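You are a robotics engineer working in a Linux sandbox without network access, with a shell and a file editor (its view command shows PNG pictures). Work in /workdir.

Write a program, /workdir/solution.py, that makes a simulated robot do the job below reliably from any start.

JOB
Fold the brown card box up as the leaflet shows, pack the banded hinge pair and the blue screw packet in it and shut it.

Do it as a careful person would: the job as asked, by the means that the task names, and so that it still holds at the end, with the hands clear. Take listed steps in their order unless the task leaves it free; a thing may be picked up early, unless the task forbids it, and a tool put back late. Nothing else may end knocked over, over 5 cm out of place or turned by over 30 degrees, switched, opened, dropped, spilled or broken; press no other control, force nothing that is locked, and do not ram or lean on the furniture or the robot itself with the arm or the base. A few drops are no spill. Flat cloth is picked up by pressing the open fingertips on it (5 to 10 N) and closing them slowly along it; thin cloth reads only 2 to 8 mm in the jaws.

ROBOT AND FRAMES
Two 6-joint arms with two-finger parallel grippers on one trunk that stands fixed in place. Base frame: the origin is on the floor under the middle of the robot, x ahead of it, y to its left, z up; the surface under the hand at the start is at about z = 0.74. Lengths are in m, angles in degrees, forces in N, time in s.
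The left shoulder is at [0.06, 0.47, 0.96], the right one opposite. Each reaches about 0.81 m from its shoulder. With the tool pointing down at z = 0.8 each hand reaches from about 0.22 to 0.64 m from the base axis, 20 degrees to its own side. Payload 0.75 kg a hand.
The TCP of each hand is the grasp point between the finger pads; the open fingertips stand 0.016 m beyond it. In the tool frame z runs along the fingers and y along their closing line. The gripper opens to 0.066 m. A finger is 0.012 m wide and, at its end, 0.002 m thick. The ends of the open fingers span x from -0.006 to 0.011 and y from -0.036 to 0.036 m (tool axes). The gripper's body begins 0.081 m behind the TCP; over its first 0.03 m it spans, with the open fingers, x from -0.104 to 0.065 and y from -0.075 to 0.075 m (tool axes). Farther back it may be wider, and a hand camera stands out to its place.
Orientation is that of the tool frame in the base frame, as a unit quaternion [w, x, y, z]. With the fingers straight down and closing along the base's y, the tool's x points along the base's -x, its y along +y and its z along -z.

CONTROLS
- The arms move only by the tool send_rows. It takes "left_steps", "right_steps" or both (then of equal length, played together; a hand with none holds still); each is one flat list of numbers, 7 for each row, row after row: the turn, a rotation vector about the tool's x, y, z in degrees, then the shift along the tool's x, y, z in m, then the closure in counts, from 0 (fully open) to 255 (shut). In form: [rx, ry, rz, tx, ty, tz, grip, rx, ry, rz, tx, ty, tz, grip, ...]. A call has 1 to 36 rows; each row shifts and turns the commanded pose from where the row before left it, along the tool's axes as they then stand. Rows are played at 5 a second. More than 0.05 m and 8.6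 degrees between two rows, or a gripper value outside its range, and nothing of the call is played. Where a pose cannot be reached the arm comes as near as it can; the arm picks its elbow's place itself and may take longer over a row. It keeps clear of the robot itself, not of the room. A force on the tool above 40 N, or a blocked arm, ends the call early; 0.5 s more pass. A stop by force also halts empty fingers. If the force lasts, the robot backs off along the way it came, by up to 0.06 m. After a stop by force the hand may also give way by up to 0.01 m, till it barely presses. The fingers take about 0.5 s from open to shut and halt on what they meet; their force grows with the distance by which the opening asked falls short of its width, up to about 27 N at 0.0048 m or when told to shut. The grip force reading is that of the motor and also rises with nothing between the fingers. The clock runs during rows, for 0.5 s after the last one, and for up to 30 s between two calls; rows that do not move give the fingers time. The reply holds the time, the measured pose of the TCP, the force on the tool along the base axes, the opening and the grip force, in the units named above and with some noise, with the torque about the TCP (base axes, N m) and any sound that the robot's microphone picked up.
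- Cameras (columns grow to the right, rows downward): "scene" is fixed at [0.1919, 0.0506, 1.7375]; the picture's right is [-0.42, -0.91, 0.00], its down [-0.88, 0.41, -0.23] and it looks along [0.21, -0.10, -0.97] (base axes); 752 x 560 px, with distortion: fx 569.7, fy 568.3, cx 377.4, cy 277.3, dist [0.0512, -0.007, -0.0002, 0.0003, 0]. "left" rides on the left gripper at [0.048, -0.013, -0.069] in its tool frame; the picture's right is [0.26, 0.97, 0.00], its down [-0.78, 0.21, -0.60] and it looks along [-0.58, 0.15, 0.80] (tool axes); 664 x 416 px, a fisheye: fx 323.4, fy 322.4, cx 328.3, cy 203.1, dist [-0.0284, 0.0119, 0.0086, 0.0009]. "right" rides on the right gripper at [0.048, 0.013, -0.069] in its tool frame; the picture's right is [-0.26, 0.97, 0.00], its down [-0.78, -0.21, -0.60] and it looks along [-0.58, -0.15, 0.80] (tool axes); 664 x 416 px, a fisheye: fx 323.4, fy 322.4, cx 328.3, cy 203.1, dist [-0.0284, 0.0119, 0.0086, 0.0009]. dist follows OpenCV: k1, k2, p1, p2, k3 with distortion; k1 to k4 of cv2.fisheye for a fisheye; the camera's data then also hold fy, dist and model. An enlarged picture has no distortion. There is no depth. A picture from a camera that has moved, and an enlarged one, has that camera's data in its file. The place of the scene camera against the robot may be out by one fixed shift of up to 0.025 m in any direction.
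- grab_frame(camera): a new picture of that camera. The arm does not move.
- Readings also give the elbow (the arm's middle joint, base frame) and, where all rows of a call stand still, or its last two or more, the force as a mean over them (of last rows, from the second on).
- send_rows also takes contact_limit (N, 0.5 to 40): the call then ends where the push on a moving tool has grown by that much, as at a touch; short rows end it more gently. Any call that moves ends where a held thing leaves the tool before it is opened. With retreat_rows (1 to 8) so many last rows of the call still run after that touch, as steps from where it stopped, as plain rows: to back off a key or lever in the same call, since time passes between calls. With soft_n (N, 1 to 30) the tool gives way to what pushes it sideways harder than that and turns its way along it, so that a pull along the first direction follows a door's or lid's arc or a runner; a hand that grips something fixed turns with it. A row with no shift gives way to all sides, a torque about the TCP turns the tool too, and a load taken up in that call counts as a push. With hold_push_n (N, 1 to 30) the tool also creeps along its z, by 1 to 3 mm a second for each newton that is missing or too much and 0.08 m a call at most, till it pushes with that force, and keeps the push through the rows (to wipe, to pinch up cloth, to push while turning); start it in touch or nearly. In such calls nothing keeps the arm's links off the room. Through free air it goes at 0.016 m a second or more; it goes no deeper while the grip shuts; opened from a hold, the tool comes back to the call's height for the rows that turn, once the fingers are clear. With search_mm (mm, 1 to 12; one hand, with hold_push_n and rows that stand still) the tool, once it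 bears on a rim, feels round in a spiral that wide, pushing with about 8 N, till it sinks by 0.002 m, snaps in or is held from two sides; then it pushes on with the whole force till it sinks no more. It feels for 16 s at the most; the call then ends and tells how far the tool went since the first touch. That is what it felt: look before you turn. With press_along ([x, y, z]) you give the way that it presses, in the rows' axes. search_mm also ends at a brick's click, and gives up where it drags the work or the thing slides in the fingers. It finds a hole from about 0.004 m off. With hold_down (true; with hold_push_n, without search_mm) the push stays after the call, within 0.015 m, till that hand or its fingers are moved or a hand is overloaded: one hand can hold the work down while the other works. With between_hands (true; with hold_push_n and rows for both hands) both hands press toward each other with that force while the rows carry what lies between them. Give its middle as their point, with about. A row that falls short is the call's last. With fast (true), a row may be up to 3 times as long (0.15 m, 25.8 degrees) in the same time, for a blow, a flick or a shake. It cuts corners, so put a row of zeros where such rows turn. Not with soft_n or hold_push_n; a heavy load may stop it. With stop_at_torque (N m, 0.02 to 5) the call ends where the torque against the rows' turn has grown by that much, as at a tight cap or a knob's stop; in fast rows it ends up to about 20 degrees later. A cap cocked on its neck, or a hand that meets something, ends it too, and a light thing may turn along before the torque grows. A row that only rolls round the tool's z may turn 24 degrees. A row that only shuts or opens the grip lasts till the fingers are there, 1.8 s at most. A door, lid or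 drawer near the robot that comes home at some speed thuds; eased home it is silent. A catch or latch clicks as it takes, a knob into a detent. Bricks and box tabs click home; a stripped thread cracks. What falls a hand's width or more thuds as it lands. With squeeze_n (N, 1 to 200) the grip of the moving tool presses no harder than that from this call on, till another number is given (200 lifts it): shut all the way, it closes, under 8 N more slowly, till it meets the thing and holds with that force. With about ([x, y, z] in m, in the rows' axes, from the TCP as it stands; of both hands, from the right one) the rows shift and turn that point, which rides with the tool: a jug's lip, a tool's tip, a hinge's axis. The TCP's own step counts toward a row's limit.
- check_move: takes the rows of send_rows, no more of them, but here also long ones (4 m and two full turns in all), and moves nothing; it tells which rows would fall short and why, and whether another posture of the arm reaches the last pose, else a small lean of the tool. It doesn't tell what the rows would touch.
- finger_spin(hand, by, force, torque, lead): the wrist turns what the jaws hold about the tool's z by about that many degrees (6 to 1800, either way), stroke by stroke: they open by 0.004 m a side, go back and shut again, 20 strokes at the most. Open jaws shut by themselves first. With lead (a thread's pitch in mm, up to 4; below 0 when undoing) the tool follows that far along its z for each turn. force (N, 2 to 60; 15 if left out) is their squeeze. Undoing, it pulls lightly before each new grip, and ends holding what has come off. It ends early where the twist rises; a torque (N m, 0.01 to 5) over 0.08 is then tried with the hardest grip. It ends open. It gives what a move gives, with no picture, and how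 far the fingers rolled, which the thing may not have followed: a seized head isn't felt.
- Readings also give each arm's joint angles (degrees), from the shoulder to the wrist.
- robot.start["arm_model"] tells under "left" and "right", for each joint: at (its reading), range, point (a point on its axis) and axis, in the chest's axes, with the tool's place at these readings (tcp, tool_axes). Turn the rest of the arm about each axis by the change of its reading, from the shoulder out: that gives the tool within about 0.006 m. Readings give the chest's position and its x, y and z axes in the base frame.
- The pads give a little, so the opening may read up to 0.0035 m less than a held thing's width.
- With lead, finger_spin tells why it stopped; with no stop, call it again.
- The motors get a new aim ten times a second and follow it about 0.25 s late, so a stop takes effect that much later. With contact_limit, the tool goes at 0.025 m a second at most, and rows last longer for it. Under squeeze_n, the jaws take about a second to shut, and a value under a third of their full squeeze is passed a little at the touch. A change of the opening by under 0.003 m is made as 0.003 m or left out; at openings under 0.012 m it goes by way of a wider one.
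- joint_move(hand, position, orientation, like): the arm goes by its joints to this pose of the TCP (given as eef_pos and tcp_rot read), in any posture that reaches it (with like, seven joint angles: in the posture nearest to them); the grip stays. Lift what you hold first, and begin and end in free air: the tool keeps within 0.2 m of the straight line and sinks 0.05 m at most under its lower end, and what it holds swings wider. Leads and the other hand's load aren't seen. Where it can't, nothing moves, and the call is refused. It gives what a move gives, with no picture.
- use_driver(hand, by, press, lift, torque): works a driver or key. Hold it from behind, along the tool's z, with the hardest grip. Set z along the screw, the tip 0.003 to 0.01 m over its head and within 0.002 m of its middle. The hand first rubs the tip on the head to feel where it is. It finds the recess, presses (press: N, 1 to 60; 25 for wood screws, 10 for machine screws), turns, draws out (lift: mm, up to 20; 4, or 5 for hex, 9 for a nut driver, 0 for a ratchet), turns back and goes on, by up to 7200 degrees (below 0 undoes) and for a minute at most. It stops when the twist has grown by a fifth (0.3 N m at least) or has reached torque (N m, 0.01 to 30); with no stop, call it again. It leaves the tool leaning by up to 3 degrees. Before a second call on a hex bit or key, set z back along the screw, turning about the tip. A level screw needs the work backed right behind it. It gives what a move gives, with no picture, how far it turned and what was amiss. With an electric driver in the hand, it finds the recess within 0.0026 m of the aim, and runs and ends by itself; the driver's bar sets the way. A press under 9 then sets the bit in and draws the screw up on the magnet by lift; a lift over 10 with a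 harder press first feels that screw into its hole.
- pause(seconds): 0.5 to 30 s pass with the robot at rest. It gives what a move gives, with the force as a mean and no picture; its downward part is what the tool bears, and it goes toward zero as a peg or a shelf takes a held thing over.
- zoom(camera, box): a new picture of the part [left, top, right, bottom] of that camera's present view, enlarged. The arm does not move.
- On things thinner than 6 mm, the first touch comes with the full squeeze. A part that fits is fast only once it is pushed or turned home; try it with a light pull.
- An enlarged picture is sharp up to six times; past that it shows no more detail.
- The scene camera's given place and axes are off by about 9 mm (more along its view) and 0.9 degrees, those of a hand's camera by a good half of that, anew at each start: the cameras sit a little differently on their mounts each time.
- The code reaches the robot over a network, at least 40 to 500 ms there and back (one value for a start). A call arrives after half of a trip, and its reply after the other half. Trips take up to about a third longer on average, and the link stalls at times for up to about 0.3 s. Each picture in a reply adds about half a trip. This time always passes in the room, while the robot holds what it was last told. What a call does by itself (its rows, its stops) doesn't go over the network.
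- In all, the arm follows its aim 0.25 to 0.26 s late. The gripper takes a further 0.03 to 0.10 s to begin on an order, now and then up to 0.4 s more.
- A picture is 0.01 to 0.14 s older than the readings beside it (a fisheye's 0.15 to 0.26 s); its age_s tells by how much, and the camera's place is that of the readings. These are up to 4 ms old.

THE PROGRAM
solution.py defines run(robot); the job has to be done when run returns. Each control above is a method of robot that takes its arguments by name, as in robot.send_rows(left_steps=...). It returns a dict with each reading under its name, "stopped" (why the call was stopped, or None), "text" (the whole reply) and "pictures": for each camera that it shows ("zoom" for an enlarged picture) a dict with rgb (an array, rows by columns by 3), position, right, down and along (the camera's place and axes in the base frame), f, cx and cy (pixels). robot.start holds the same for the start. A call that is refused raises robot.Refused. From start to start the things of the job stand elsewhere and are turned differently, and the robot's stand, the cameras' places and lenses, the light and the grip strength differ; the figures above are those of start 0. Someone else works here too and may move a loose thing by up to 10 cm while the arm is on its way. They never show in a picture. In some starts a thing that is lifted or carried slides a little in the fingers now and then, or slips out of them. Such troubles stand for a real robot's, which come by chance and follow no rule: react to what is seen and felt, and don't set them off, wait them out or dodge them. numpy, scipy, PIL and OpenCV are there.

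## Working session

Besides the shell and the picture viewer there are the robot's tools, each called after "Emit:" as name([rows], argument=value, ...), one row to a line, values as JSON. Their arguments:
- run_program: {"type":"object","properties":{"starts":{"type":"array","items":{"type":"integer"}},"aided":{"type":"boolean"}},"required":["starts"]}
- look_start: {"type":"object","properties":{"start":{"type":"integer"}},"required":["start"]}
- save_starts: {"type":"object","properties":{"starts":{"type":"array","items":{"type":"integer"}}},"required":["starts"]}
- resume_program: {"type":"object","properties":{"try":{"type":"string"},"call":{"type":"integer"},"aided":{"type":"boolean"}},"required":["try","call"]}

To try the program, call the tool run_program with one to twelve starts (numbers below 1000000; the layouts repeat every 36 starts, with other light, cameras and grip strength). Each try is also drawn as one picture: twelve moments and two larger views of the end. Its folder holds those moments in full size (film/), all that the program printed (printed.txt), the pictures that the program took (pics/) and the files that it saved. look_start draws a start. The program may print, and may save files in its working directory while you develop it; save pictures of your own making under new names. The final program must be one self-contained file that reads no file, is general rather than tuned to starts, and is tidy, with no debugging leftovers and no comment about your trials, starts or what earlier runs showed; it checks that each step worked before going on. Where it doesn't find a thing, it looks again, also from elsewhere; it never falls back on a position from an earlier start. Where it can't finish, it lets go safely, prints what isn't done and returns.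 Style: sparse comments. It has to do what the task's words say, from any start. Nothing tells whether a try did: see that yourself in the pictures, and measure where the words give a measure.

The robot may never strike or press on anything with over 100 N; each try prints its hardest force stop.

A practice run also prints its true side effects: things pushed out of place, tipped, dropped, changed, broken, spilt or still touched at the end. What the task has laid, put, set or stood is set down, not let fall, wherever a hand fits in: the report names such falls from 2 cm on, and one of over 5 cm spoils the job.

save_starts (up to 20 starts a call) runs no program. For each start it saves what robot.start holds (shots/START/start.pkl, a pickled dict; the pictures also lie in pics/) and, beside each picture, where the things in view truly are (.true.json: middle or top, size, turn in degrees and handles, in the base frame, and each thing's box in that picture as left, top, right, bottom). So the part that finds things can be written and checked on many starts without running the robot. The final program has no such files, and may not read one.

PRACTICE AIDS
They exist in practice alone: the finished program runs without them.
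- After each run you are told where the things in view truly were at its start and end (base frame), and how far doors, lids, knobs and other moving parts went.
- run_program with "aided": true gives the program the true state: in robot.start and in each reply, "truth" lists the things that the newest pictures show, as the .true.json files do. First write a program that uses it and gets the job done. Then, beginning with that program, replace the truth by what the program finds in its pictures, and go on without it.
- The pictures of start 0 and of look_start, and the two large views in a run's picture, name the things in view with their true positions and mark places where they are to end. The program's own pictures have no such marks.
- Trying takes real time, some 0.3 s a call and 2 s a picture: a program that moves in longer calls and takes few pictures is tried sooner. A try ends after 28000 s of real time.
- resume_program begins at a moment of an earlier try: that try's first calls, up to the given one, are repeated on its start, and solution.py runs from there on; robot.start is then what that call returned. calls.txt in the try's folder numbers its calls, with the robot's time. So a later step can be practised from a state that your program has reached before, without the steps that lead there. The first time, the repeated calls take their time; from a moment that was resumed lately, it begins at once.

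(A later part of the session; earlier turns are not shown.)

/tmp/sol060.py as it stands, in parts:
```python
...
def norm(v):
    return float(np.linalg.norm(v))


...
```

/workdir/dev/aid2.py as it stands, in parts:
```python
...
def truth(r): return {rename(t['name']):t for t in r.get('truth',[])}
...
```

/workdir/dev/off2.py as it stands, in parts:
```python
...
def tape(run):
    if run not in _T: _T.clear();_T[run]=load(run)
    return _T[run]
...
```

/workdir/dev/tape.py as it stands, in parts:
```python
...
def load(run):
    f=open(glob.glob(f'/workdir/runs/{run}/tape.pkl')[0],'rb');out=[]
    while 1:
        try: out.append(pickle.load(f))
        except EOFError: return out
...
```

```bash
cd /workdir; grep -c 'has been moved' runs/0[45]*/log.txt | grep -v ':0'; grep -B6 -A3 'has been moved' runs/05[789]*/log.txt | grep -E 'FIND|ATTEMPT|CARRY' | cut -c6-150 | head -30; sed -n '/^19[6-9] /,/^21[0-2] /p' runs/059_start6/log.txt | cut -c1-170
```

```text
runs/057_start26/log.txt:9
runs/057_start8/log.txt:8
057_start26/log.txt-FIND 67 hinge [375.5 -62.  170. ] [2.5 1. ] 0 z749 tilt0
057_start26/log.txt-FIND 69 hinge [375.5 -62.  172. ] [2.5 1. ] 2 z749 tilt0
057_start26/log.txt-CARRY to [372 -88   0] clear 37 from 37
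057_start26/log.txt:ATTEMPT the hinge pair has been moved
057_start26/log.txt-FIND 724 hinge [353. -86.   0.] [3. 2.] 2 z749 tilt0
057_start26/log.txt-CARRY to [331.8  30.3   2.8] clear -28 from 25
057_start26/log.txt:ATTEMPT the hinge pair has been moved
057_start26/log.txt-FIND 735 hinge [353.  -87.5 178. ] [3.  0.5] 0 z749 tilt0
057_start26/log.txt-CARRY to [332.3  30.2   3. ] clear -28 from 25
057_start26/log.txt:ATTEMPT the hinge pair has been moved
057_start26/log.txt-FIND 746 hinge [353. -86.   0.] [3. 2.] 2 z749 tilt0
057_start26/log.txt-CARRY to [331.9  30.3   2.9] clear -28 from 25
057_start26/log.txt:ATTEMPT the hinge pair has been moved
057_start26/log.txt-FIND 757 hinge [353. -86.   0.] [3. 2.] 2 z749 tilt0
057_start26/log.txt-CARRY to [331.7  30.3   2.9] clear -28 from 25
057_start26/log.txt:ATTEMPT the hinge pair has been moved
057_start26/log.txt-FIND 768 hinge [353.  -87.5 178. ] [3.  0.5] 0 z749 tilt0
057_start26/log.txt-CARRY to [331.7  30.3   2.9] clear -28 from 25
057_start26/log.txt:ATTEMPT the hinge pair has been moved
057_start26/log.txt-FIND 779 hinge [353. -86.   0.] [3. 2.] 2 z749 tilt0
057_start26/log.txt-CARRY to [331.9  30.3   2.9] clear -28 from 25
057_start26/log.txt:ATTEMPT the hinge pair has been moved
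057_start26/log.txt-FIND 790 hinge [353. -86.   0.] [3. 2.] 2 z749 tilt0
057_start26/log.txt-CARRY to [331.5  30.3   2.8] clear -28 from 25
057_start26/log.txt:ATTEMPT the hinge pair has been moved
057_start26/log.txt-FIND 801 hinge [353. -86.   0.] [3. 2.] 2 z749 tilt0
057_start26/log.txt-CARRY to [332.2  30.3   3. ] clear -28 from 25
057_start26/log.txt:ATTEMPT the hinge pair has been moved
057_start8/log.txt-FIND 641 hinge [ 386. -218.   12.] [-8. -2.] 0 z749 tilt0
057_start8/log.txt-CARRY to [344.9  31.5   6.8] clear -28 from 37
196 look/st |l e[-3,0,-2] F[2,0,-2] w66/0 |r e[1,0,1] F[-2,-3,-2] w66/0 @423,180,6.2
LOOK 199 t482 [-0.   0.1  0.1] ffe-15+15 fbe-15+15 ns35+1  agree 0.89
200 close_in/sw |l e[-3,-3,1] F[-1,3,0] w66/0 |r e[-1,0,0] F[3,2,1] w66/0 @423,180,6.0
201 close_in/mo |l e[0,2,-2] F[0,-1,1] w66/0 @423,180,6.0
202 close_in/mo |l e[1,-2,0] F[-3,3,2] w66/0 @426,181,6.4
203 close_in/mo |l e[2,-1,0] F[6,-8,15] w66/1 @427,181,6.5
204 stroke/mo |l e[-2,0,1] F[-4,0,20] w18/0 ns125 @426,182,6.2
205 let_go/mo |l e[0,0,0] F[2,-2,7] w17/0 @427,182,6.5 !row 3 (left hand): the force on the tool passed its limit at 40 N (the readings are from after the stop); the comm
ATTEMPT stopped in row 3 (left hand): the force on the tool passed its limit at 40 N (the readings are from after the stop); the commanded pose is now the measured one
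206 back_out/mo |l e[-2,-1,3] F[-3,1,11] w27/0 ns112 @428,182,6.3
207 back_out/mo |l e[1,0,0] F[-5,3,1] w29/0 ns68 @471,187,7.3
208 back_out/mo |l e[1,0,-1] F[0,0,-2] w29/0 @471,187,7.3
209 look/st |l e[1,-1,0] F[4,2,0] w66/0 |r e[2,0,2] F[-4,-4,-1] w66/0 @471,187,7.3
LOOK 212 t510 [-0.1  0.5  0.6] ffe-15+15 fbe-15+15 ns68-0  agree 0.89
213 close_in/sw |l e[5,2,1] F[-3,3,1] w66/0 |r e[-1,0,-3] F[3,2,1] w66/0 @471,187,7.3
214 close_in/mo |l e[-1,0,-3] F[0,0,1] w66/0 @471,187,7.3
215 close_in/mo |l e[2,-1,0] F[-3,1,2] w59/0 @472,187,7.6
216 close_in/mo |l e[1,0,0] F[5,-5,17] w60/1 @473,187,7.6
217 press_over/mo |l e[-3,-1,3] F[-2,0,18] w21/6 ns140 nbe-12 nfe-12 @477,189,8.4
219 press_over/mo |l e[1,-1,3] F[0,0,-3] w66/0 ns84 nbe0 nfe0 fbe-11 @482,190,8.6
220 look/st |l e[2,-1,-2] F[3,2,0] w66/0 |r e[0,2,0] F[-5,-5,-2] w66/0 @482,190,8.4
LOOK 223 t568 [-0.3  0.4  0.5] ffe-15+15 ns84+0  agree 0.89
## fold_ears 223 t568
224 hold/sw |l e[1,-1,4] F[-3,1,2] w0/18 |r e[0,-1,2] F[3,1,2] w66/0 @482,190,8.6
225 hold/mo |l e[-1,2,-2] F[1,0,2] w0/17 @482,190,8.6
226 hold/mo |l e[3,0,1] F[6,-1,15] w0/17 @482,190,8.8
227 hold/sw |r e[-1,-1,0] F[-4,-5,0] w0/17 @482,190,8.7
228 hold/mo |r e[-2,1,-1] F[-4,-6,1] w0/17 @482,190,8.7
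229 hold/mo |r e[1,2,1] F[2,2,13] w0/18 @482,190,8.7
230 tow/to |l e[1,3,1] F[2,3,13] w0/17 |r e[8,-4,1] F[5,1,10] w0/18 ns81 @407,179,1.3
231 tow/to |l e[3,7,1] F[2,4,16] w0/17 |r e[16,-9,1] F[5,-6,12] w0/17 @406,179,1.1
232 swivel/mo |r e[2,2,1] F[0,1,-1] w0/18 ns77 @405,179,0.9
233 swivel/mo |l e[2,0,1] F[-1,0,-2] w0/17 @404,177,0.9
234 look/st |l e[-1,0,0] F[4,1,0] w66/0 |r e[2,0,2] F[0,1,-2] w66/0 @404,177,0.9
LOOK 237 t598 [-4.7  0.4 -0.8] ffe-15+15 fbe-12+12  agree 0.69
238 hold/sw |r e[-2,-1,-4] F[1,1,1] w20/0 |l e[1,2,0] F[4,0,1] w66/0 @404,177,0.9
239 hold/mo |r e[-1,1,1] F[-2,-2,1] w20/0 @404,177,0.9
240 hold/mo |r e[1,0,1] F[4,10,17] w20/0 @404,177,1.1
242 fold_ear/sw |l e[2,0,-1] F[-5,6,-1] w58/0 @403,176,1.1
243 fold_ear/mo |l e[-2,1,-1] F[1,-1,2] w58/0 @403,176,1.1
244 fold_ear/mo |l e[2,1,2] F[-4,5,1] w6/0 ffe-4 @403,176,1.1
245 fold_ear/mo |l e[2,-1,2] F[-5,4,1] w5/0 fs86 ffe152 @403,176,0.9
247 fold_ear/mo |l e[2,0,2] F[-4,3,1] w5/0 ffe88 @403,176,1.1
248 fold_ear/mo |l e[2,-1,2] F[-2,3,2] w2/12 @403,176,1.1
249 fold_ear/mo |l e[1,-1,1] F[-3,4,1] w20/0 @403,176,1.1
250 fold_ear/mo |l e[2,-3,2] F[1,-1,-2] w20/0 @403,176,1.1
251 fold_ear/sw |l e[1,-2,2] F[3,-2,-1] w58/0 @403,176,1.1
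252 fold_ear/mo |l e[-1,1,0] F[0,0,1] w58/0 @403,175,1.1
253 fold_ear/mo |l e[0,-1,0] F[3,-2,-2] w8/0 fbe-8 @403,175,0.9
254 fold_ear/mo |l e[0,0,0] F[-4,3,1] w6/0 fbe150 @403,175,0.9
256 fold_ear/mo |l e[1,-1,0] F[5,-3,-3] w6/0 fbe92 fs83 @403,175,0.9
257 fold_ear/mo |l e[1,-1,0] F[4,-3,0] w2/13 @403,175,0.9
258 fold_ear/mo |l e[-2,0,0] F[1,-2,0] w2/13 fs89 @403,175,0.9
259 fold_ear/mo |l e[0,-1,0] F[4,-2,-3] w20/0 @403,175,0.9
260 fold_ear/mo |l e[3,-1,1] F[1,-1,-2] w20/0 @403,175,0.9
261 <lambda>/mo |r e[2,-1,1] F[0,1,-3] w20/0 @403,175,1.1
262 look/st |l e[2,-2,1] F[4,1,0] w66/0 |r e[2,0,3] F[0,1,-2] w66/0 @403,175,1.1
LOOK 265 t699 [-3.2  0.6 -0.4]  agree 0.71
266 hold/sw |r e[-1,0,-4] F[-4,-4,1] w20/0 |l e[0,2,1] F[3,1,1] w66/0 @403,175,1.1
267 hold/mo |r e[0,-1,0] F[-4,-4,2] w20/0 @403,175,1.1
268 hold/mo |r e[1,-2,1] F[9,10,18] w20/0 @402,174,1.1
269 fold_ear/sw |l e[1,-1,1] F[-2,4,1] w58/0 @402,174,1.1
270 fold_ear/mo |l e[0,0,1] F[1,0,1] w58/0 @402,174,0.9
271 fold_ear/mo |l e[2,0,0] F[-1,3,1] w5/0 ns82 nfe-7 @402,174,0.9
272 fold_ear/mo |l e[2,-1,-1] F[-2,2,-1] w5/2 ns80 nfe153 @402,174,0.9
274 fold_ear/mo |l e[-2,0,-2] F[2,-4,-2] w4/0 nfe91 @402,173,1.1
275 fold_ear/mo |l e[-1,0,-1] F[2,-6,0] w2/11 nfe87 @403,174,0.2
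276 fold_ear/mo |l e[-1,1,-1] F[2,-4,-2] w20/0 @403,174,0.2
277 fold_ear/mo |l e[1,0,-1] F[1,-1,-2] w20/0 @403,174,0.2
278 fold_ear/sw |l e[1,0,-2] F[3,-3,-1] w58/0 @403,174,0.2
279 fold_ear/mo |l e[-1,1,0] F[1,0,2] w58/0 @403,174,0.2
280 fold_ear/mo |l e[1,-1,1] F[1,0,-2] w5/1 nbe-7 @403,174,0.2
281 fold_ear/mo |l e[3,0,1] F[-2,4,2] w5/3 nbe150 @403,174,0.0
283 fold_ear/mo |l e[2,0,1] F[-1,2,1] w4/0 nbe93 @403,174,0.0
284 fold_ear/mo |l e[2,-1,1] F[-1,1,0] w2/12 @403,174,0.2
285 fold_ear/mo |l e[2,-1,3] F[5,-3,-1] w2/12 ns85 @402,174,0.6
286 fold_ear/mo |l e[2,-2,4] F[-1,2,0] w20/0 nbe90 @402,174,0.6
287 fold_ear/mo |l e[0,-1,2] F[0,0,-2] w20/0 @402,174,0.6
288 <lambda>/mo |r e[0,0,2] F[0,0,-1] w20/0 @401,174,0.4
290 look/st |l e[2,-1,1] F[-1,1,-3] w66/0 |r e[-1,-1,2] F[3,3,0] w66/0 @401,174,0.6
LOOK 293 t799 [0.2 0.1 0.3]  agree 0.96
## fold_front 293 t799
294 lift_edge/sw |l e[0,1,0] F[-3,4,1] w57/0 |r e[0,0,-1] F[2,2,0] w66/0 @401,174,0.4
295 lift_edge/mo |l e[-1,2,-1] F[0,0,2] w57/0 @401,174,0.4
296 lift_edge/mo |l e[1,-2,0] F[8,-7,20] w57/1 @401,174,0.4
297 lift_edge/mo |l e[1,0,0] F[8,-11,18] w57/0 @401,174,0.6
298 lift_edge/mo |l e[0,-1,0] F[8,-13,20] w51/8 @401,174,0.6
299 lift_edge/mo |l e[-3,7,0] F[-1,-1,26] w49/8 iw39 wt8 @400,181,-0.7
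300 let_go/mo |l e[-2,3,1] F[-3,6,15] w48/0 iw15 wt0 @401,177,-0.5
301 let_go/mo |l e[0,2,0] F[-2,2,12] w64/0 @402,175,-0.4
302 let_go/mo |l e[1,-2,1] F[-4,6,1] w66/0 @402,175,-0.3
303 let_go/mo |l e[-1,-2,3] F[0,1,-2] w66/0 @402,175,-0.3
305 look/st |l e[1,-1,-2] F[4,1,2] w66/0 |r e[0,1,0] F[-2,-3,-1] w66/0 @402,175,-0.4
LOOK 308 t835 [-0.2  0.3  0.3] iw15-1  agree 0.95
309 hold/sw |l e[0,2,1] F[-3,2,1] w66/0 |r e[-1,1,0] F[2,2,1] w66/0 @402,175,-0.4
310 hold/mo |l e[-2,0,0] F[1,-1,2] w66/0 @402,175,-0.4
311 hold/mo |l e[1,-2,0] F[3,-4,18] w66/0 @402,175,-0.4
312 tow/to |l e[0,-5,0] F[3,-5,12] w66/0 @394,196,-0.6
313 tow/to |l e[-1,-9,0] F[3,-7,14] w66/0 @394,198,0.0
314 slide/mo |l e[4,-1,0] F[1,-1,-4] w66/0 @394,202,-0.4
315 look/st |l e[2,-1,0] F[4,0,0] w66/0 |r e[2,0,1] F[-3,-4,-1] w66/0 @394,202,-0.3
LOOK 318 t854 [-0.2  0.6  0.3]  agree 0.94
319 hold/sw |l e[0,1,-1] F[-1,0,1] w0/3 |r e[-2,1,-2] F[2,2,0] w66/0 @394,202,-0.4
320 hold/mo |l e[2,-2,1] F[-2,0,2] w0/4 @394,202,-0.4
321 hold/mo |l e[1,1,1] F[1,0,20] w0/4 @394,202,-0.4
322 scoop_front/sw |r e[4,-3,2] F[-3,-3,1] w66/0 @394,202,-0.4
323 scoop_front/mo |r e[1,3,0] F[-1,-1,1] w66/0 @394,202,-0.4
324 scoop_front/mo |r e[0,0,0] F[-3,-4,2] w66/0 fw3 iw17 @394,202,-0.4
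325 scoop_front/mo |r e[1,-3,-4] F[-1,-4,-3] w66/0 fw26 iw22 wt5 @394,202,-0.4
326 scoop_front/mo |r e[2,-1,2] F[-4,-7,1] w66/0 nfe90 fw90 @394,202,-0.4
328 scoop_front/mo |r e[0,0,3] F[-1,0,-2] w66/0 fw51 iw17 wt1 @394,202,-0.4
329 <lambda>/mo |l e[2,1,0] F[0,-1,-3] w0/3 @394,202,-0.4
330 look/st |l e[0,2,1] F[0,0,-2] w66/0 |r e[0,0,3] F[0,0,-2] w66/0 @394,202,-0.3
LOOK 333 t897 [-0.3  1.   0.3] fw51+1 iw17-2  agree 0.92
334 hold/sw |l e[0,-2,1] F[-3,3,0] w66/0 |r e[0,1,-2] F[4,2,0] w66/0 @394,202,-0.4
335 hold/mo |l e[-3,2,-1] F[-1,2,2] w66/0 @394,202,-0.4
336 hold/mo |l e[4,-2,1] F[3,-2,13] w65/0 @394,202,-0.4
337 tow/to |l e[6,8,0] F[4,5,14] w65/0 fw47 fbe90 @349,156,-3.6
338 tow/to |l e[7,10,0] F[3,7,15] w65/0 @342,149,-3.8
339 slide/mo |l e[3,-2,2] F[0,0,-2] w66/0 @339,146,-4.0
340 look/st |l e[-1,0,-2] F[3,0,0] w66/0 |r e[1,-1,2] F[-2,-3,0] w66/0 @339,146,-4.1
LOOK 343 t918 [ 0.1 -0.4  0.4]  agree 0.78
344 hold/sw |l e[6,0,2] F[-2,2,2] w0/14 |r e[0,-2,-3] F[3,1,0] w66/0 @339,146,-4.0
345 hold/mo |l e[3,-3,3] F[-2,2,2] w0/14 @339,146,-4.0
346 hold/mo |l e[3,0,1] F[2,0,21] w0/14 @339,146,-4.0
347 roll_front/sw |r e[2,3,2] F[-1,-2,2] w30/0 @339,146,-4.0
348 roll_front/mo |r e[0,0,1] F[-1,-2,2] w30/0 @339,146,-4.0
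349 roll_front/mo |r e[1,-2,-1] F[-2,-3,2] w30/0 fw84 @339,146,-4.0
350 roll_front/mo |r e[1,-4,-6] F[-2,-3,1] w30/0 fw90 @339,146,-4.0
351 roll_front/mo |r e[1,-2,-3] F[-1,-2,6] w47/2 iw36 wt14 ffe92 @339,146,-4.0
352 roll_front/mo |r e[1,0,0] F[0,1,6] w56/2 iw50 wt25 @339,146,-4.0
353 roll_front/mo |r e[0,-2,-3] F[0,-1,6] w47/2 iw96 @339,146,-4.0
354 roll_front/mo |r e[-1,0,0] F[0,-2,5] w32/2 iw112 @339,146,-4.0
355 roll_front/mo |r e[-1,1,4] F[-3,-6,5] w21/12 iw120 wt29 @339,146,-4.0
356 roll_front/mo |r e[-1,2,5] F[-2,-3,5] w14/12 ns87 iw124 wt40 @339,146,-4.0
357 pinch_front/mo |r e[0,1,6] F[-2,-4,7] w21/3 wt33 @339,146,-4.0
358 pinch_front/mo |r e[0,4,5] F[2,9,-1] w16/8 wt41 @339,146,-4.0
359 pinch_front/mo |r e[0,1,5] F[-1,-2,-2] w9/15 iw120 wt59 @339,146,-4.4
360 lock_front/mo |l e[2,1,0] F[2,-2,-2] w0/14 @340,147,-4.7
361 lock_front/mo |l e[4,-1,2] F[-2,2,2] w0/14 @340,148,-4.7
362 lock_front/mo |l e[0,0,1] F[1,0,2] w0/14 @340,148,-4.7
363 lock_front/mo |l e[-1,1,4] F[4,-2,30] w0/13 iw117 wt62 @339,148,-4.7
364 lock_front/mo |r e[0,3,6] F[0,-2,1] w11/9 iw106 wt70 @338,148,-4.3
365 lock_front/mo |l e[-3,1,0] F[1,-1,-4] w0/14 iw111 @340,149,-4.7
366 lock_front/mo |l e[-3,2,3] F[5,-3,30] w0/14 iw105 wt75 @339,149,-4.5
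367 lock_front/mo |r e[0,2,7] F[1,4,0] w9/22 iw99 wt82 @339,149,-4.3 !heard: click, click
368 lock_front/mo |l e[-4,2,-2] F[1,-2,-2] w0/14 @339,149,-4.4
369 lock_front/mo |l e[-2,0,-2] F[3,-3,-4] w0/14 @339,149,-4.6
370 lock_front/mo |l e[-3,0,0] F[3,-2,-2] w0/14 @339,149,-4.7
371 release/mo |r e[0,3,8] F[1,0,-1] w34/0 @339,149,-4.7
372 release/mo |r e[-1,-1,2] F[1,3,-2] w34/0 @339,149,-4.7
373 look/st |l e[-3,2,-2] F[3,0,0] w66/0 |r e[2,-2,1] F[3,4,0] w66/0 @339,149,-4.7
LOOK 376 t1001 [ 0.6 -0.   0.7] fw90+4  agree 0.87
## crease_lid 376 t1001
377 hold/sw |l e[3,-1,5] F[-3,3,0] w66/0 |r e[-1,0,-2] F[3,1,1] w66/0 @339,149,-4.7
378 hold/mo |l e[-1,-2,-3] F[0,-1,1] w66/0 @339,149,-4.7
379 hold/mo |l e[0,1,0] F[2,-3,16] w66/0 @339,149,-4.7
380 tow/to |l e[0,6,1] F[-2,6,11] w66/0 @387,61,-2.4
381 tow/to |l e[2,6,1] F[3,1,13] w66/0 @389,54,-2.4
382 slide/mo |l e[1,-1,4] F[0,-1,-2] w66/0 @389,54,-2.5
383 look/st |l e[-1,2,-2] F[4,-1,0] w66/0 |r e[1,0,1] F[-4,-2,-1] w66/0 @389,54,-2.0
LOOK 386 t1022 [ 0.6  0.2 -0. ]  agree 0.89
387 lift_edge/sw |l e[1,0,1] F[-2,1,0] w51/0 |r e[0,-1,1] F[3,2,0] w66/0 @389,54,-2.0
388 lift_edge/mo |l e[-2,-2,2] F[-1,-1,2] w51/0 @389,54,-2.0
389 lift_edge/mo |l e[2,2,0] F[6,-3,24] w50/0 @389,54,-2.0
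390 lift_edge/mo |l e[2,2,0] F[9,-2,18] w50/0 @389,54,-2.0
391 lift_edge/mo |l e[1,3,0] F[4,0,16] w51/1 @389,54,-2.0
392 lift_edge/mo |l e[0,2,0] F[0,4,20] w42/8 @389,54,-2.0
393 lift_edge/mo |l e[0,3,0] F[-6,11,26] w40/8 flap46 @389,54,-2.0
394 let_go/mo |l e[0,4,1] F[-3,4,14] w38/0 flap19 @389,55,-2.0
395 let_go/mo |l e[1,2,1] F[1,0,14] w64/0 @389,52,-2.0
396 let_go/mo |l e[2,1,-1] F[4,-1,-2] w66/0 @389,52,-2.0
397 let_go/mo |l e[2,1,-1] F[0,0,-3] w66/0 @389,52,-2.0
398 look/st |l e[0,2,-1] F[2,0,-1] w66/0 |r e[0,1,1] F[-2,-2,0] w66/0 @389,52,-2.0
LOOK 401 t1055 [0.7 0.8 0.1]  agree 0.91
402 close_in/sw |l e[0,-2,0] F[-3,1,1] w66/0 |r e[-1,-3,-2] F[3,1,1] w66/0 @389,52,-2.0
403 close_in/mo |l e[-5,2,-1] F[-1,0,2] w66/0 @389,52,-2.0
404 close_in/mo |l e[3,0,1] F[-2,2,2] w66/0 @389,50,-2.0
405 close_in/mo |l e[3,-1,0] F[5,0,19] w66/0 @389,48,-2.0
407 stroke/mo |l e[1,4,0] F[3,1,20] w42/0 flap70 @389,40,-2.0 !row 17 (left hand): SLIP
408 let_go/mo |l e[2,4,2] F[-2,8,18] w42/0 @391,38,-2.0
409 let_go/mo |l e[2,0,1] F[2,1,12] w64/0 flap42 @391,35,-2.0
410 let_go/mo |l e[0,-2,-3] F[3,-2,-1] w66/0 @390,35,-2.0
411 let_go/mo |l e[1,-2,-1] F[0,-1,-4] w66/0 @390,35,-2.0
412 look/st |l e[0,0,-2] F[4,-1,0] w66/0 |r e[2,0,1] F[-4,-2,-1] w66/0 @390,35,-2.0
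LOOK 415 t1092 [0.5 0.5 0.4] flap42+1  agree 0.90
416 close_in/sw |l e[-1,-1,0] F[-3,2,0] w66/0 |r e[-1,1,-1] F[2,2,1] w66/0 @390,35,-2.0
417 close_in/mo |l e[-2,0,-2] F[1,0,2] w66/0 @390,35,-2.0
418 close_in/mo |l e[2,0,1] F[-1,1,2] w58/0 @390,32,-2.0
419 close_in/mo |l e[1,0,0] F[5,0,18] w58/0 @390,32,-2.0
420 stroke/mo |l e[1,1,1] F[1,1,17] w24/0 flap120 @390,33,-1.9
421 let_go/mo |l e[1,1,1] F[-2,3,13] w24/0 @390,33,-1.9
422 let_go/mo |l e[1,-1,1] F[3,-4,10] w64/0 flap64 @390,31,-2.0
423 let_go/mo |l e[2,-1,0] F[4,-1,-3] w66/0 @390,31,-2.0
424 let_go/mo |l e[3,0,1] F[1,1,-2] w66/0 @390,31,-2.0
425 look/st |l e[2,-1,0] F[4,-1,0] w66/0 |r e[1,0,-1] F[-2,-2,0] w66/0 @390,31,-2.0
LOOK 428 t1124 [0.6 0.8 0.5] flap64+3  agree 0.89
429 hold/sw |l e[1,0,3] F[-4,4,0] w66/0 |r e[1,-1,2] F[2,1,1] w66/0 @390,31,-2.0
430 hold/mo |l e[0,2,-2] F[0,0,1] w66/0 @390,31,-2.0
431 hold/mo |l e[1,-1,1] F[7,-8,14] w65/0 @390,31,-2.0
432 tow/to |l e[-6,-5,0] F[0,-6,15] w64/0 @394,51,-1.5
433 tow/to |l e[-13,-11,1] F[-6,-3,16] w64/0 @394,51,-1.6
434 slide/mo |l e[0,0,2] F[0,0,-2] w66/0 @400,56,-0.9
435 look/st |l e[0,-1,-1] F[4,-1,0] w66/0 |r e[-1,1,-1] F[-2,-2,-2] w66/0 @400,56,-1.0
LOOK 438 t1142 [-0.1  0.6  0.6]  agree 0.91
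439 lift_edge/sw |l e[1,1,0] F[1,1,2] w51/0 |r e[0,1,-2] F[2,1,1] w66/0 @400,56,-1.1
440 lift_edge/mo |l e[1,1,0] F[0,0,1] w51/0 @400,56,-1.1
441 lift_edge/mo |l e[0,-2,0] F[7,-7,21] w50/0 @400,56,-1.1
442 lift_edge/mo |l e[0,-1,0] F[7,-8,14] w50/0 @400,56,-1.1
443 lift_edge/mo |l e[-1,-1,-1] F[1,-3,16] w53/1 @400,56,-1.1
444 lift_edge/mo |l e[-2,1,0] F[0,-4,17] w45/8 @397,57,-1.1
445 lift_edge/mo |l e[1,-1,0] F[-12,5,25] w41/8 nw48 @401,57,-0.9
446 let_go/mo |l e[0,-1,2] F[-5,2,13] w41/0 nw20 @401,57,-0.4
447 let_go/mo |l e[0,-1,1] F[3,-2,11] w64/0 @401,56,-0.6
448 let_go/mo |l e[-1,0,-1] F[2,-2,-3] w66/0 @401,57,-0.4
449 let_go/mo |l e[1,-2,-1] F[0,0,-3] w66/0 @401,57,-0.4
450 look/st |l e[1,-2,-1] F[0,0,-2] w66/0 |r e[-1,-1,2] F[-3,-2,-1] w66/0 @402,57,-1.0
LOOK 453 t1170 [0.1 0.4 0.9]  agree 0.89
454 close_in/sw |l e[0,2,2] F[2,-1,1] w66/0 |r e[-1,0,1] F[2,1,2] w66/0 @401,57,-0.4
455 close_in/mo |l e[-1,-1,-1] F[-1,-1,2] w66/0 @401,57,-0.4
456 close_in/mo |l e[2,-2,0] F[-2,2,0] w66/0 @403,56,-1.1
457 close_in/mo |l e[2,-2,0] F[4,-4,16] w66/0 @403,55,-1.7
458 stroke/mo |l e[1,-2,0] F[-4,0,16] w44/2 nw86 @402,56,-1.6
459 let_go/mo |l e[0,-2,2] F[-5,1,16] w44/1 @402,56,-1.6
460 let_go/mo |l e[1,-2,1] F[0,-1,10] w64/0 nw45 @405,55,-2.2
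461 let_go/mo |l e[1,0,-1] F[3,-2,-1] w66/0 @405,55,-2.4
462 let_go/mo |l e[2,-1,0] F[0,0,-3] w66/0 @405,55,-2.4
463 look/st |l e[1,0,1] F[0,0,-2] w66/0 |r e[0,2,-1] F[-3,-2,-1] w66/0 @405,55,-2.0
LOOK 466 t1200 [0.6 0.6 0.2] nw45+2  agree 0.91
467 close_in/sw |l e[-2,-1,-2] F[2,0,1] w66/0 |r e[1,-1,1] F[2,1,0] w66/0 @405,55,-2.4
468 close_in/mo |l e[0,0,1] F[0,-1,2] w66/0 @405,55,-2.4
469 close_in/mo |l e[2,-1,0] F[-3,2,1] w56/0 @406,55,-2.9
470 close_in/mo |l e[2,-2,0] F[5,-5,17] w56/2 @407,54,-3.2
471 stroke/mo |l e[1,-1,1] F[-3,0,18] w23/0 nw120 @405,55,-3.3
472 let_go/mo |l e[0,-1,1] F[-2,0,15] w23/0 @405,55,-3.3
473 let_go/mo |l e[1,-1,1] F[3,-2,8] w65/0 nw64 @406,55,-3.2
474 let_go/mo |l e[1,0,0] F[3,-1,-2] w66/0 @405,56,-2.9
475 let_go/mo |l e[1,-2,2] F[1,0,-3] w66/0 @405,56,-2.9
476 look/st |l e[2,-1,0] F[1,0,-2] w66/0 |r e[-1,-1,-1] F[-4,-3,-1] w66/0 @405,56,-3.0
LOOK 479 t1226 [0.9 0.5 0.2] nw64+2  agree 0.91
480 close_in/sw |l e[-2,2,2] F[0,0,2] w66/0 |r e[0,1,0] F[3,2,2] w66/0 @405,56,-2.9
481 close_in/mo |l e[0,0,-2] F[1,0,2] w66/0 @405,56,-2.9
482 close_in/mo |l e[0,-2,1] F[-3,2,1] w66/0 @406,55,-3.6
483 close_in/mo |l e[0,-2,0] F[5,-5,17] w66/1 @406,55,-3.8
484 press_over/mo |l e[-4,-1,1] F[0,-1,21] w24/0 nw163 @405,56,-3.7
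486 press_over/mo |l e[1,-2,1] F[1,-1,-2] w66/0 nw98 @408,55,-4.0
487 look/st |l e[0,-3,2] F[-1,0,-3] w66/0 |r e[0,0,-1] F[-3,-2,-1] w66/0 @408,55,-4.0
LOOK 490 t1266 [-0.   0.7  0.5] nw98+13 BAD agree 0.91
491 hold/sw |l e[-1,0,-1] F[-4,5,0] w66/0 |r e[1,0,0] F[2,1,1] w66/0 @408,55,-4.0
492 hold/mo |l e[0,0,-1] F[-1,-1,1] w66/0 @408,55,-4.0
493 hold/mo |l e[1,0,1] F[6,-6,14] w65/0 @408,55,-3.8
494 tow/to |l e[4,5,0] F[5,0,12] w65/0 @388,60,-4.5
495 tow/to |l e[5,8,0] F[4,0,16] w66/0 @386,57,-4.5
496 slide/mo |l e[2,0,1] F[1,0,-2] w66/0 @383,56,-4.5
497 look/st |l e[0,0,2] F[5,-1,-1] w66/0 |r e[1,0,-2] F[-2,-2,0] w66/0 @384,56,-5.0
LOOK 500 t1284 [0.5 0.6 0.9] nw98+13  agree 0.89
501 lift_edge/sw |l e[3,-3,0] F[-5,3,1] w52/0 |r e[-2,-1,0] F[2,1,1] w66/0 @383,56,-4.5
502 lift_edge/mo |l e[-4,2,-2] F[1,-1,1] w52/0 @383,56,-4.5
503 lift_edge/mo |l e[1,0,0] F[4,-2,21] w53/1 @383,56,-4.5
504 lift_edge/mo |l e[1,0,0] F[10,-6,16] w54/3 @383,56,-4.5
505 lift_edge/mo |l e[-2,1,0] F[9,-3,21] w51/0 @383,56,-4.1
506 lift_edge/mo |l e[-1,1,-1] F[7,-1,23] w46/7 @383,56,-4.5
507 lift_edge/mo |l e[-7,4,-1] F[5,0,20] w39/8 fw43 @379,57,-3.2
508 let_go/mo |l e[-2,2,2] F[-5,2,14] w40/0 fw17 @379,57,-3.6
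509 let_go/mo |l e[-1,1,1] F[-4,1,17] w64/0 @381,57,-3.6
510 let_go/mo |l e[2,-1,1] F[-4,2,1] w66/0 @381,57,-3.6
511 let_go/mo |l e[2,0,1] F[1,0,-3] w66/0 @381,57,-3.6
512 look/st |l e[2,1,1] F[4,0,0] w66/0 |r e[-1,1,1] F[-2,-3,-1] w66/0 @381,57,-4.0
LOOK 515 t1312 [0.7 0.6 0.7] nw98+13  agree 0.87
516 close_in/sw |l e[0,-1,0] F[-4,2,1] w66/0 |r e[1,-2,1] F[4,1,1] w66/0 @381,57,-3.6
517 close_in/mo |l e[-2,1,0] F[1,0,1] w66/0 @381,57,-3.6
518 close_in/mo |l e[2,0,0] F[4,-2,-2] w66/0 @380,56,-3.6
519 close_in/mo |l e[1,-1,1] F[6,-2,19] w66/0 @380,56,-3.4
520 stroke/mo |l e[0,2,1] F[7,0,16] w46/6 fw70 @376,57,-2.0
521 let_go/mo |l e[0,1,1] F[-3,4,18] w46/0 fw34 @373,56,-1.3
522 let_go/mo |l e[0,1,1] F[-2,2,13] w64/0 @373,56,-1.3
523 let_go/mo |l e[1,-1,0] F[-3,2,1] w66/0 @373,56,-1.6
524 let_go/mo |l e[0,-1,0] F[1,0,-3] w66/0 @373,56,-1.6
525 look/st |l e[0,0,0] F[4,0,0] w66/0 |r e[-2,2,-3] F[-3,-3,-1] w66/0 @373,56,-1.0
LOOK 528 t1349 [1.1 1.  0.1] fw34+3 nw97+14  agree 0.88
529 close_in/sw |l e[0,1,-1] F[-3,2,0] w66/0 |r e[2,-1,-1] F[3,1,2] w66/0 @373,56,-1.6
530 close_in/mo |l e[-2,-1,0] F[1,0,1] w66/0 @373,56,-1.6
531 close_in/mo |l e[1,-1,0] F[3,-3,-2] w60/0 @372,56,-1.1
532 close_in/mo |l e[1,-1,1] F[7,-3,19] w60/0 @372,55,-0.9
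533 stroke/mo |l e[0,1,1] F[7,-1,16] w21/0 fw122 @370,56,-0.4
534 let_go/mo |l e[0,1,2] F[0,1,16] w22/0 @370,57,-0.2
535 let_go/mo |l e[-1,0,1] F[2,1,9] w64/0 fw65 @370,56,-0.2
536 let_go/mo |l e[2,-1,1] F[-4,2,1] w66/0 @370,56,-0.4
537 let_go/mo |l e[2,-1,2] F[1,0,-3] w66/0 @370,56,-0.4
538 look/st |l e[1,0,1] F[4,0,0] w66/0 |r e[0,1,1] F[-2,-3,0] w66/0 @370,56,0.0
LOOK 541 t1378 [1.  0.8 0.2] fw65+2 nw97+14  agree 0.90
542 close_in/sw |l e[1,-1,0] F[-4,2,1] w66/0 |r e[1,0,0] F[2,2,1] w66/0 @370,56,-0.4
543 close_in/mo |l e[-1,1,-1] F[2,-1,1] w66/0 @370,56,-0.4
544 close_in/mo |l e[0,0,1] F[4,-2,-2] w66/0 @369,56,-0.1
545 close_in/mo |l e[-1,0,1] F[6,-3,19] w65/0 @369,56,0.2
546 press_over/mo |l e[-4,1,1] F[-1,-1,19] w24/0 fw167 @369,57,0.4
548 press_over/mo |l e[1,-1,1] F[-1,0,-2] w64/0 fw100 @371,57,0.4
549 look/st |l e[1,1,-1] F[3,-1,0] w64/0 |r e[3,1,0] F[-2,-2,0] w66/0 @371,57,0.0
LOOK 552 t1420 [0.8 0.5 0.6] fw100+2 nw97+14  agree 0.87
## raise_lid 552 t1420
553 hold/sw |l e[0,-1,1] F[-4,5,1] w64/0 |r e[1,1,1] F[3,2,0] w66/0 @371,57,0.2
554 hold/mo |l e[-2,2,-1] F[1,0,1] w64/0 @371,57,0.2
555 hold/mo |l e[0,-2,0] F[0,-2,15] w64/0 @371,56,0.2
556 tow/to |l e[5,2,0] F[5,0,15] w64/0 @339,60,-1.6
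557 tow/to |l e[10,4,0] F[6,0,15] w64/0 @338,60,-1.4
558 slide/mo |l e[1,-4,3] F[0,1,-2] w66/0 @334,59,-1.8
559 look/st |l e[2,-2,-1] F[3,-2,0] w66/0 |r e[0,1,-1] F[-2,-2,0] w66/0 @334,59,-2.0
LOOK 562 t1439 [1.2 0.6 0.8] nw97+14  agree 0.86
563 hold/sw |r e[-3,1,-2] F[-2,-6,0] w0/17 |l e[0,2,0] F[3,0,0] w66/0 @334,59,-1.8
564 hold/mo |r e[1,-4,-3] F[-1,-4,1] w0/17 @334,59,-1.8
565 hold/mo |r e[0,0,1] F[5,11,16] w0/18 @333,57,-1.8
566 lift_lid/sw |l e[1,-2,2] F[-2,2,0] w36/0 @333,56,-1.8
567 lift_lid/mo |l e[-1,1,-1] F[-2,1,2] w36/0 @332,56,-1.8
568 lift_lid/mo |l e[0,-3,0] F[-4,0,8] w3/11 flap61 @332,55,-1.8
569 lift_lid/mo |l e[-1,0,-1] F[-6,7,-2] w2/11 bw71 nw125 flap45 lid12 @332,55,-1.9
571 lift_lid/mo |l e[0,-3,-2] F[3,-6,-2] w2/11 bw42 flap58 lid2 @332,55,-2.0
572 lift_lid/mo |l e[0,-1,0] F[3,-3,-1] w24/0 bw34 @332,55,-1.8
573 lift_lid/mo |l e[0,-2,1] F[0,-1,-1] w24/0 nw98 @332,55,-1.8
574 <lambda>/mo |r e[0,2,6] F[0,0,-3] w0/17 @332,55,-2.0
575 look/st |l e[1,0,-1] F[4,-1,-1] w66/0 |r e[-2,-2,0] F[2,4,0] w66/0 @332,55,-2.0
LOOK 578 t1484 [1.3 1.7 0.6] bw32-2 nw98+13  agree 0.74
## pack 578 t1484
579 look/st |l e[0,1,0] F[3,0,0] w66/0 |r e[2,1,1] F[-3,-3,-2] w66/0 @332,55,-2.0
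LOOK 582 t1486 [1.2 1.5 0.7] nw98+13  agree 0.73
583 find/st |r e[3,3,2] F[-1,-2,1] w66/0 @332,55,-2.0
FIND 584 hinge [ 354.5 -125.   124. ] [ 3.5 -1. ] 0 z749 tilt0
CARRY (0, 0, 0) to [336.5  33.6  -1.6] clear -28 from 35
585 pick/st |r e[3,1,0] F[-3,-4,1] w66/0 |l e[0,1,0] F[4,0,1] w66/0 @332,55,-2.0
587 pick/mo |r e[-2,-1,1] F[1,1,0] w66/0 @332,55,-2.0
588 pick/mo |r e[-2,-1,-2] F[-2,-2,2] w66/0 @332,55,-2.0
589 pick/mo |r e[-1,2,-2] F[-2,-2,1] w43/22 @332,55,-2.0
PICK moved [-1.5  1.5] off [3.  2.3] w43
590 carry/mo |r e[-2,-1,-4] F[0,0,-6] w43/22 @332,55,-2.0
591 carry/mo |r e[2,1,0] F[-4,-8,-3] w43/22 @332,55,-2.0
592 carry/mo |r e[-1,0,1] F[0,0,-4] w43/22 @332,55,-2.0
593 carry/mo |r e[0,-2,-2] F[0,-2,-1] w43/22 @332,55,-2.0
594 carry/mo |r e[0,-2,-2] F[-1,-2,4] w43/22 bw32 @332,53,-2.0
595 carry/mo |r e[0,0,-1] F[0,0,0] w54/0 lid-0 @332,49,-2.4
596 carry/mo |r e[0,1,6] F[1,0,-2] w54/0 @332,49,-2.4
597 look/st |l e[2,-1,2] F[-2,1,-1] w66/0 |r e[-2,-1,4] F[2,3,0] w66/0 @332,49,-2.0
LOOK 600 t1528 [2.5 1.1 0.6] nw98+13  agree 0.77
601 find/st |r e[1,2,1] F[-2,-7,-1] w66/0 @332,49,-2.4
FIND 602 hinge [335.   29.5 176. ] [ 5.  -1.5] 0 z752 tilt0
603 look/st |l e[-3,0,-3] F[0,0,1] w66/0 |r e[0,0,0] F[4,2,0] w66/0 @332,49,-2.0
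LOOK 606 t1542 [1.8 1.4 0.4] nw98+13  agree 0.76
607 find/st |r e[0,0,0] F[-2,-2,-1] w66/0 @332,49,-2.0
FIND 608 screw [ 515. -170.  152.] [ 2. -3.] 0 z751 tilt0
CARRY (180, 0, 0) to [338.3  83.4  -1.9] clear -28 from 18
609 pick/st |r e[0,0,-1] F[-6,-3,1] w66/0 |l e[-3,-1,-1] F[3,0,1] w66/0 @332,49,-2.5
611 pick/mo |r e[1,0,-1] F[1,1,1] w66/0 @332,49,-2.5
612 pick/mo |r e[0,0,0] F[1,0,1] w66/0 @332,49,-2.5
613 pick/mo |r e[0,1,-2] F[5,4,6] w40/22 @332,49,-2.5
PICK moved [ 1.5 -1.5] off [-1.2  2.5] w40
614 carry/mo |r e[-1,0,1] F[-1,1,-3] w40/22 @332,49,-2.5
615 carry/mo |r e[0,1,1] F[-3,-8,0] w40/22 @332,49,-2.4
616 carry/mo |r e[-2,0,0] F[4,6,-1] w40/22 @332,49,-2.4
617 carry/mo |r e[3,2,5] F[-3,-4,1] w40/22 @332,49,-2.4
618 carry/mo |r e[2,0,1] F[2,4,9] w40/22 @332,49,-2.4
619 carry/mo |r e[2,2,1] F[3,5,6] w51/0 @332,49,-2.4
620 carry/mo |r e[2,0,4] F[2,4,-1] w52/0 @332,49,-2.4
621 look/st |l e[3,0,2] F[-2,0,-1] w66/0 |r e[-1,-1,1] F[2,2,0] w66/0 @332,49,-2.0
LOOK 624 t1582 [2.1 1.2 0.4] nw98+13  agree 0.78
625 find/st |r e[-3,-3,-4] F[0,-3,1] w66/0 @332,49,-2.3
FIND 626 screw [344.   83.5 176. ] [ 8.  -2.5] -1 z754 tilt0
## shut 626 t1589
627 lid_over/sw |r e[0,0,0] F[3,2,-2] w50/0 |l e[-2,1,-4] F[3,0,0] w66/0 @332,49,-2.4
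628 lid_over/mo |r e[0,1,-1] F[-2,-2,2] w50/0 @332,49,-2.4
629 lid_over/mo |r e[4,1,1] F[-1,-5,1] w50/0 @333,95,-0.7
630 lid_over/sw |l e[2,0,1] F[-2,-1,2] w7/0 @333,96,-0.7
631 lid_over/mo |l e[0,1,0] F[-4,4,8] w7/0 @333,96,-0.7
632 lid_over/mo |l e[1,-1,0] F[-3,5,2] w49/0 bw90 lid13 @333,96,-0.8
633 lid_over/mo |l e[-1,-1,-1] F[-2,5,2] w66/0 lid59 @333,96,-0.8
634 lid_over/mo |r e[2,3,2] F[2,3,-3] w50/0 @333,96,-0.8
635 lid_over/mo |l e[-1,-1,0] F[-3,4,3] w66/0 lid64 @333,96,-0.8
636 tuck/mo |r e[2,3,1] F[-3,-3,2] w50/0 @333,95,-0.9
637 tuck/mo |r e[3,3,6] F[-2,-7,1] w50/0 flap109 @334,95,-0.8
638 tuck/tu |r e[1,5,7] F[-1,-4,0] w50/0 |l e[0,-1,1] F[-3,10,8] w66/0 flap120 lid73 @334,95,-0.8
639 tuck/mo |l e[0,0,0] F[-3,8,10] w66/0 flap125 lid79 @334,95,-0.8
640 tuck/mo |r e[-1,0,2] F[2,3,-3] w50/0 bw88 flap94 lid82 @334,95,-0.8
641 tuck/mo |l e[-2,1,-2] F[2,1,5] w64/1 flap87 lid93 @334,94,-0.8
643 tuck/mo |l e[-3,-1,-1] F[3,-3,-1] w63/0 wt80 @334,94,-0.4
644 tuck/mo |r e[0,0,2] F[1,3,-2] w50/0 @334,94,-0.4
645 look/st |l e[-1,-2,-1] F[4,-1,0] w66/0 |r e[0,1,4] F[1,-1,-1] w66/0 @334,94,0.0
LOOK 648 t1668 [ 0.3  1.1 -0.1] bw88+2 lid93-4 nw98+13  agree 0.78
```

```bash
cd /workdir; grep -h -B1 'passed its limit' runs/05[789]*/log.txt | grep -v '^ATTEMPT' | grep -v '^--' | cut -c1-110
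```

```text
706 tuck/mo |r e[0,-3,1] F[-7,-17,3] w49/0 flap95 lid80 bw89 @339,99,0.2
707 tuck/tu |r e[0,0,0] F[-1,-1,0] w50/0 |l e[0,0,0] F[-2,2,4] w66/1 flap93 lid83 @340,98,0.4 !row 3 (left han
288 fold_ear/mo |l e[0,-11,13] F[-4,-1,18] w0/10 fbe92 @413,169,-0.7
289 fold_ear/mo |l e[0,0,0] F[0,-2,8] w0/1 fbe94 @413,169,-0.7 !row 6 (left hand): the force on the tool passe
308 fold_ear/mo |l e[13,1,13] F[9,2,20] w9/4 fbe-15 @392,183,-0.5
309 fold_ear/mo |l e[0,0,0] F[3,-1,4] w5/0 fbe50 fs92 @397,179,-2.7 !row 14 (left hand): the force on the tool
644 tuck/tu |r e[4,8,23] F[-6,-26,20] w50/1 |l e[6,8,4] F[-10,27,24] w65/0 @333,98,1.2
645 tuck/mo |l e[0,0,0] F[1,2,-1] w66/0 flap70 @335,99,0.8 !row 2 (left hand): the force on the tool passed it
193 press_over/mo |l e[-1,-1,6] F[-1,-1,22] w22/7 ns144 nbe-15 nfe-15 @416,172,0.4
195 press_over/mo |l e[4,-5,22] F[-1,0,-3] w66/0 ns88 @442,171,2.9 !stopped (left hand): the force on the tool
107 stroke/mo |l e[-2,3,0] F[6,-1,17] w50/2 fs65 @393,176,-3.4
108 let_go/mo |l e[0,0,0] F[0,-1,5] w48/0 fs31 @385,178,-4.0 !row 2 (left hand): the force on the tool passed 
150 lift_edge/mo |l e[0,1,-1] F[-10,3,22] w49/8 ns46 @412,179,0.4
151 let_go/mo |l e[0,0,0] F[0,0,12] w56/0 ns19 @416,178,0.6 !row 3 (left hand): the force on the tool passed i
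90 stroke/mo |l e[1,3,1] F[6,-1,16] w51/5 fs55 @384,179,4.0
91 let_go/mo |l e[0,0,0] F[3,1,8] w51/0 fs41 @378,179,3.5 !row 3 (left hand): the force on the tool passed its
204 stroke/mo |l e[-2,0,1] F[-4,0,20] w18/0 ns125 @426,182,6.2
205 let_go/mo |l e[0,0,0] F[2,-2,7] w17/0 @427,182,6.5 !row 3 (left hand): the force on the tool passed its li
```

```bash
cd /workdir; cat > /tmp/j.py <<'EOF'
import glob,re,numpy as np
n=0
for f in sorted(glob.glob('/workdir/runs/05[789]*/log.txt')):
    P={};n+=1
    for l in open(f):
        if l.startswith(('CARRY','DRAG')): P.pop(last,None)
        m=re.match(r'(FIND|MAP) (\d+) (\w+) \[(.*?)\] \[(.*?)\]',l)
        if m:
            q=np.array(m[4].split(),float)[:2]-np.array(m[5].split(),float);last=m[3]
            if last in P and np.hypot(*(q-P[last]))>12: print(f.split('/')[3],P[last],q,l[:30])
            P[last]=q
print(n)
EOF
python /tmp/j.py | head -30
```

```text
32
```

```bash
cd /workdir/dev; cat > /tmp/j.py <<'EOF'
import sys;sys.path.insert(0,'/workdir/dev')
from off2 import *
import re
for f in sorted(glob.glob('/workdir/runs/05[789]*/log.txt')):
    d=f[:-8];r=pickle.load(open(d+'/tape.pkl','rb'))[2];T=truth(r);o=[]
    for l in open(f):
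        m=re.match(r'(MAP) (\d+) (\w+) \[(.*?)\] \[(.*?)\]',l)
        if m:
            q=np.array(m[4].split(),float)[:2]-np.array(m[5].split(),float);t=T.get({'hinge':'banded hinge pair','screw':'blue screw packet'}[m[3]])
            o.append('%.0f'%norm(q-1000*np.array(t['centre'][:2])) if t else '?')
    print(d.split('/')[-1][4:],*o,end='; ')
EOF
python /tmp/j.py
```

```text
start0 0 0; start1 0 0; start11 0 0; start13 0 0; start26 0 0; start31 0 0; start5 0 0; start8 0 0; start37 0 0; start38 0 0; start41 0 0; start43 0 0; start45 0 0; start47 0 0; start48 0 0; start49 0 0; start51 0 0; start67 0 0; start69; start71 0 0; start10 0 0; start103 0 0; start14 0 0; start16 0 0; start17 0 0; start18 0 0; start20 0 0; start33 0 0; start4 0 0; start6 0 0; start83 0 0; start87 0 0; 
```

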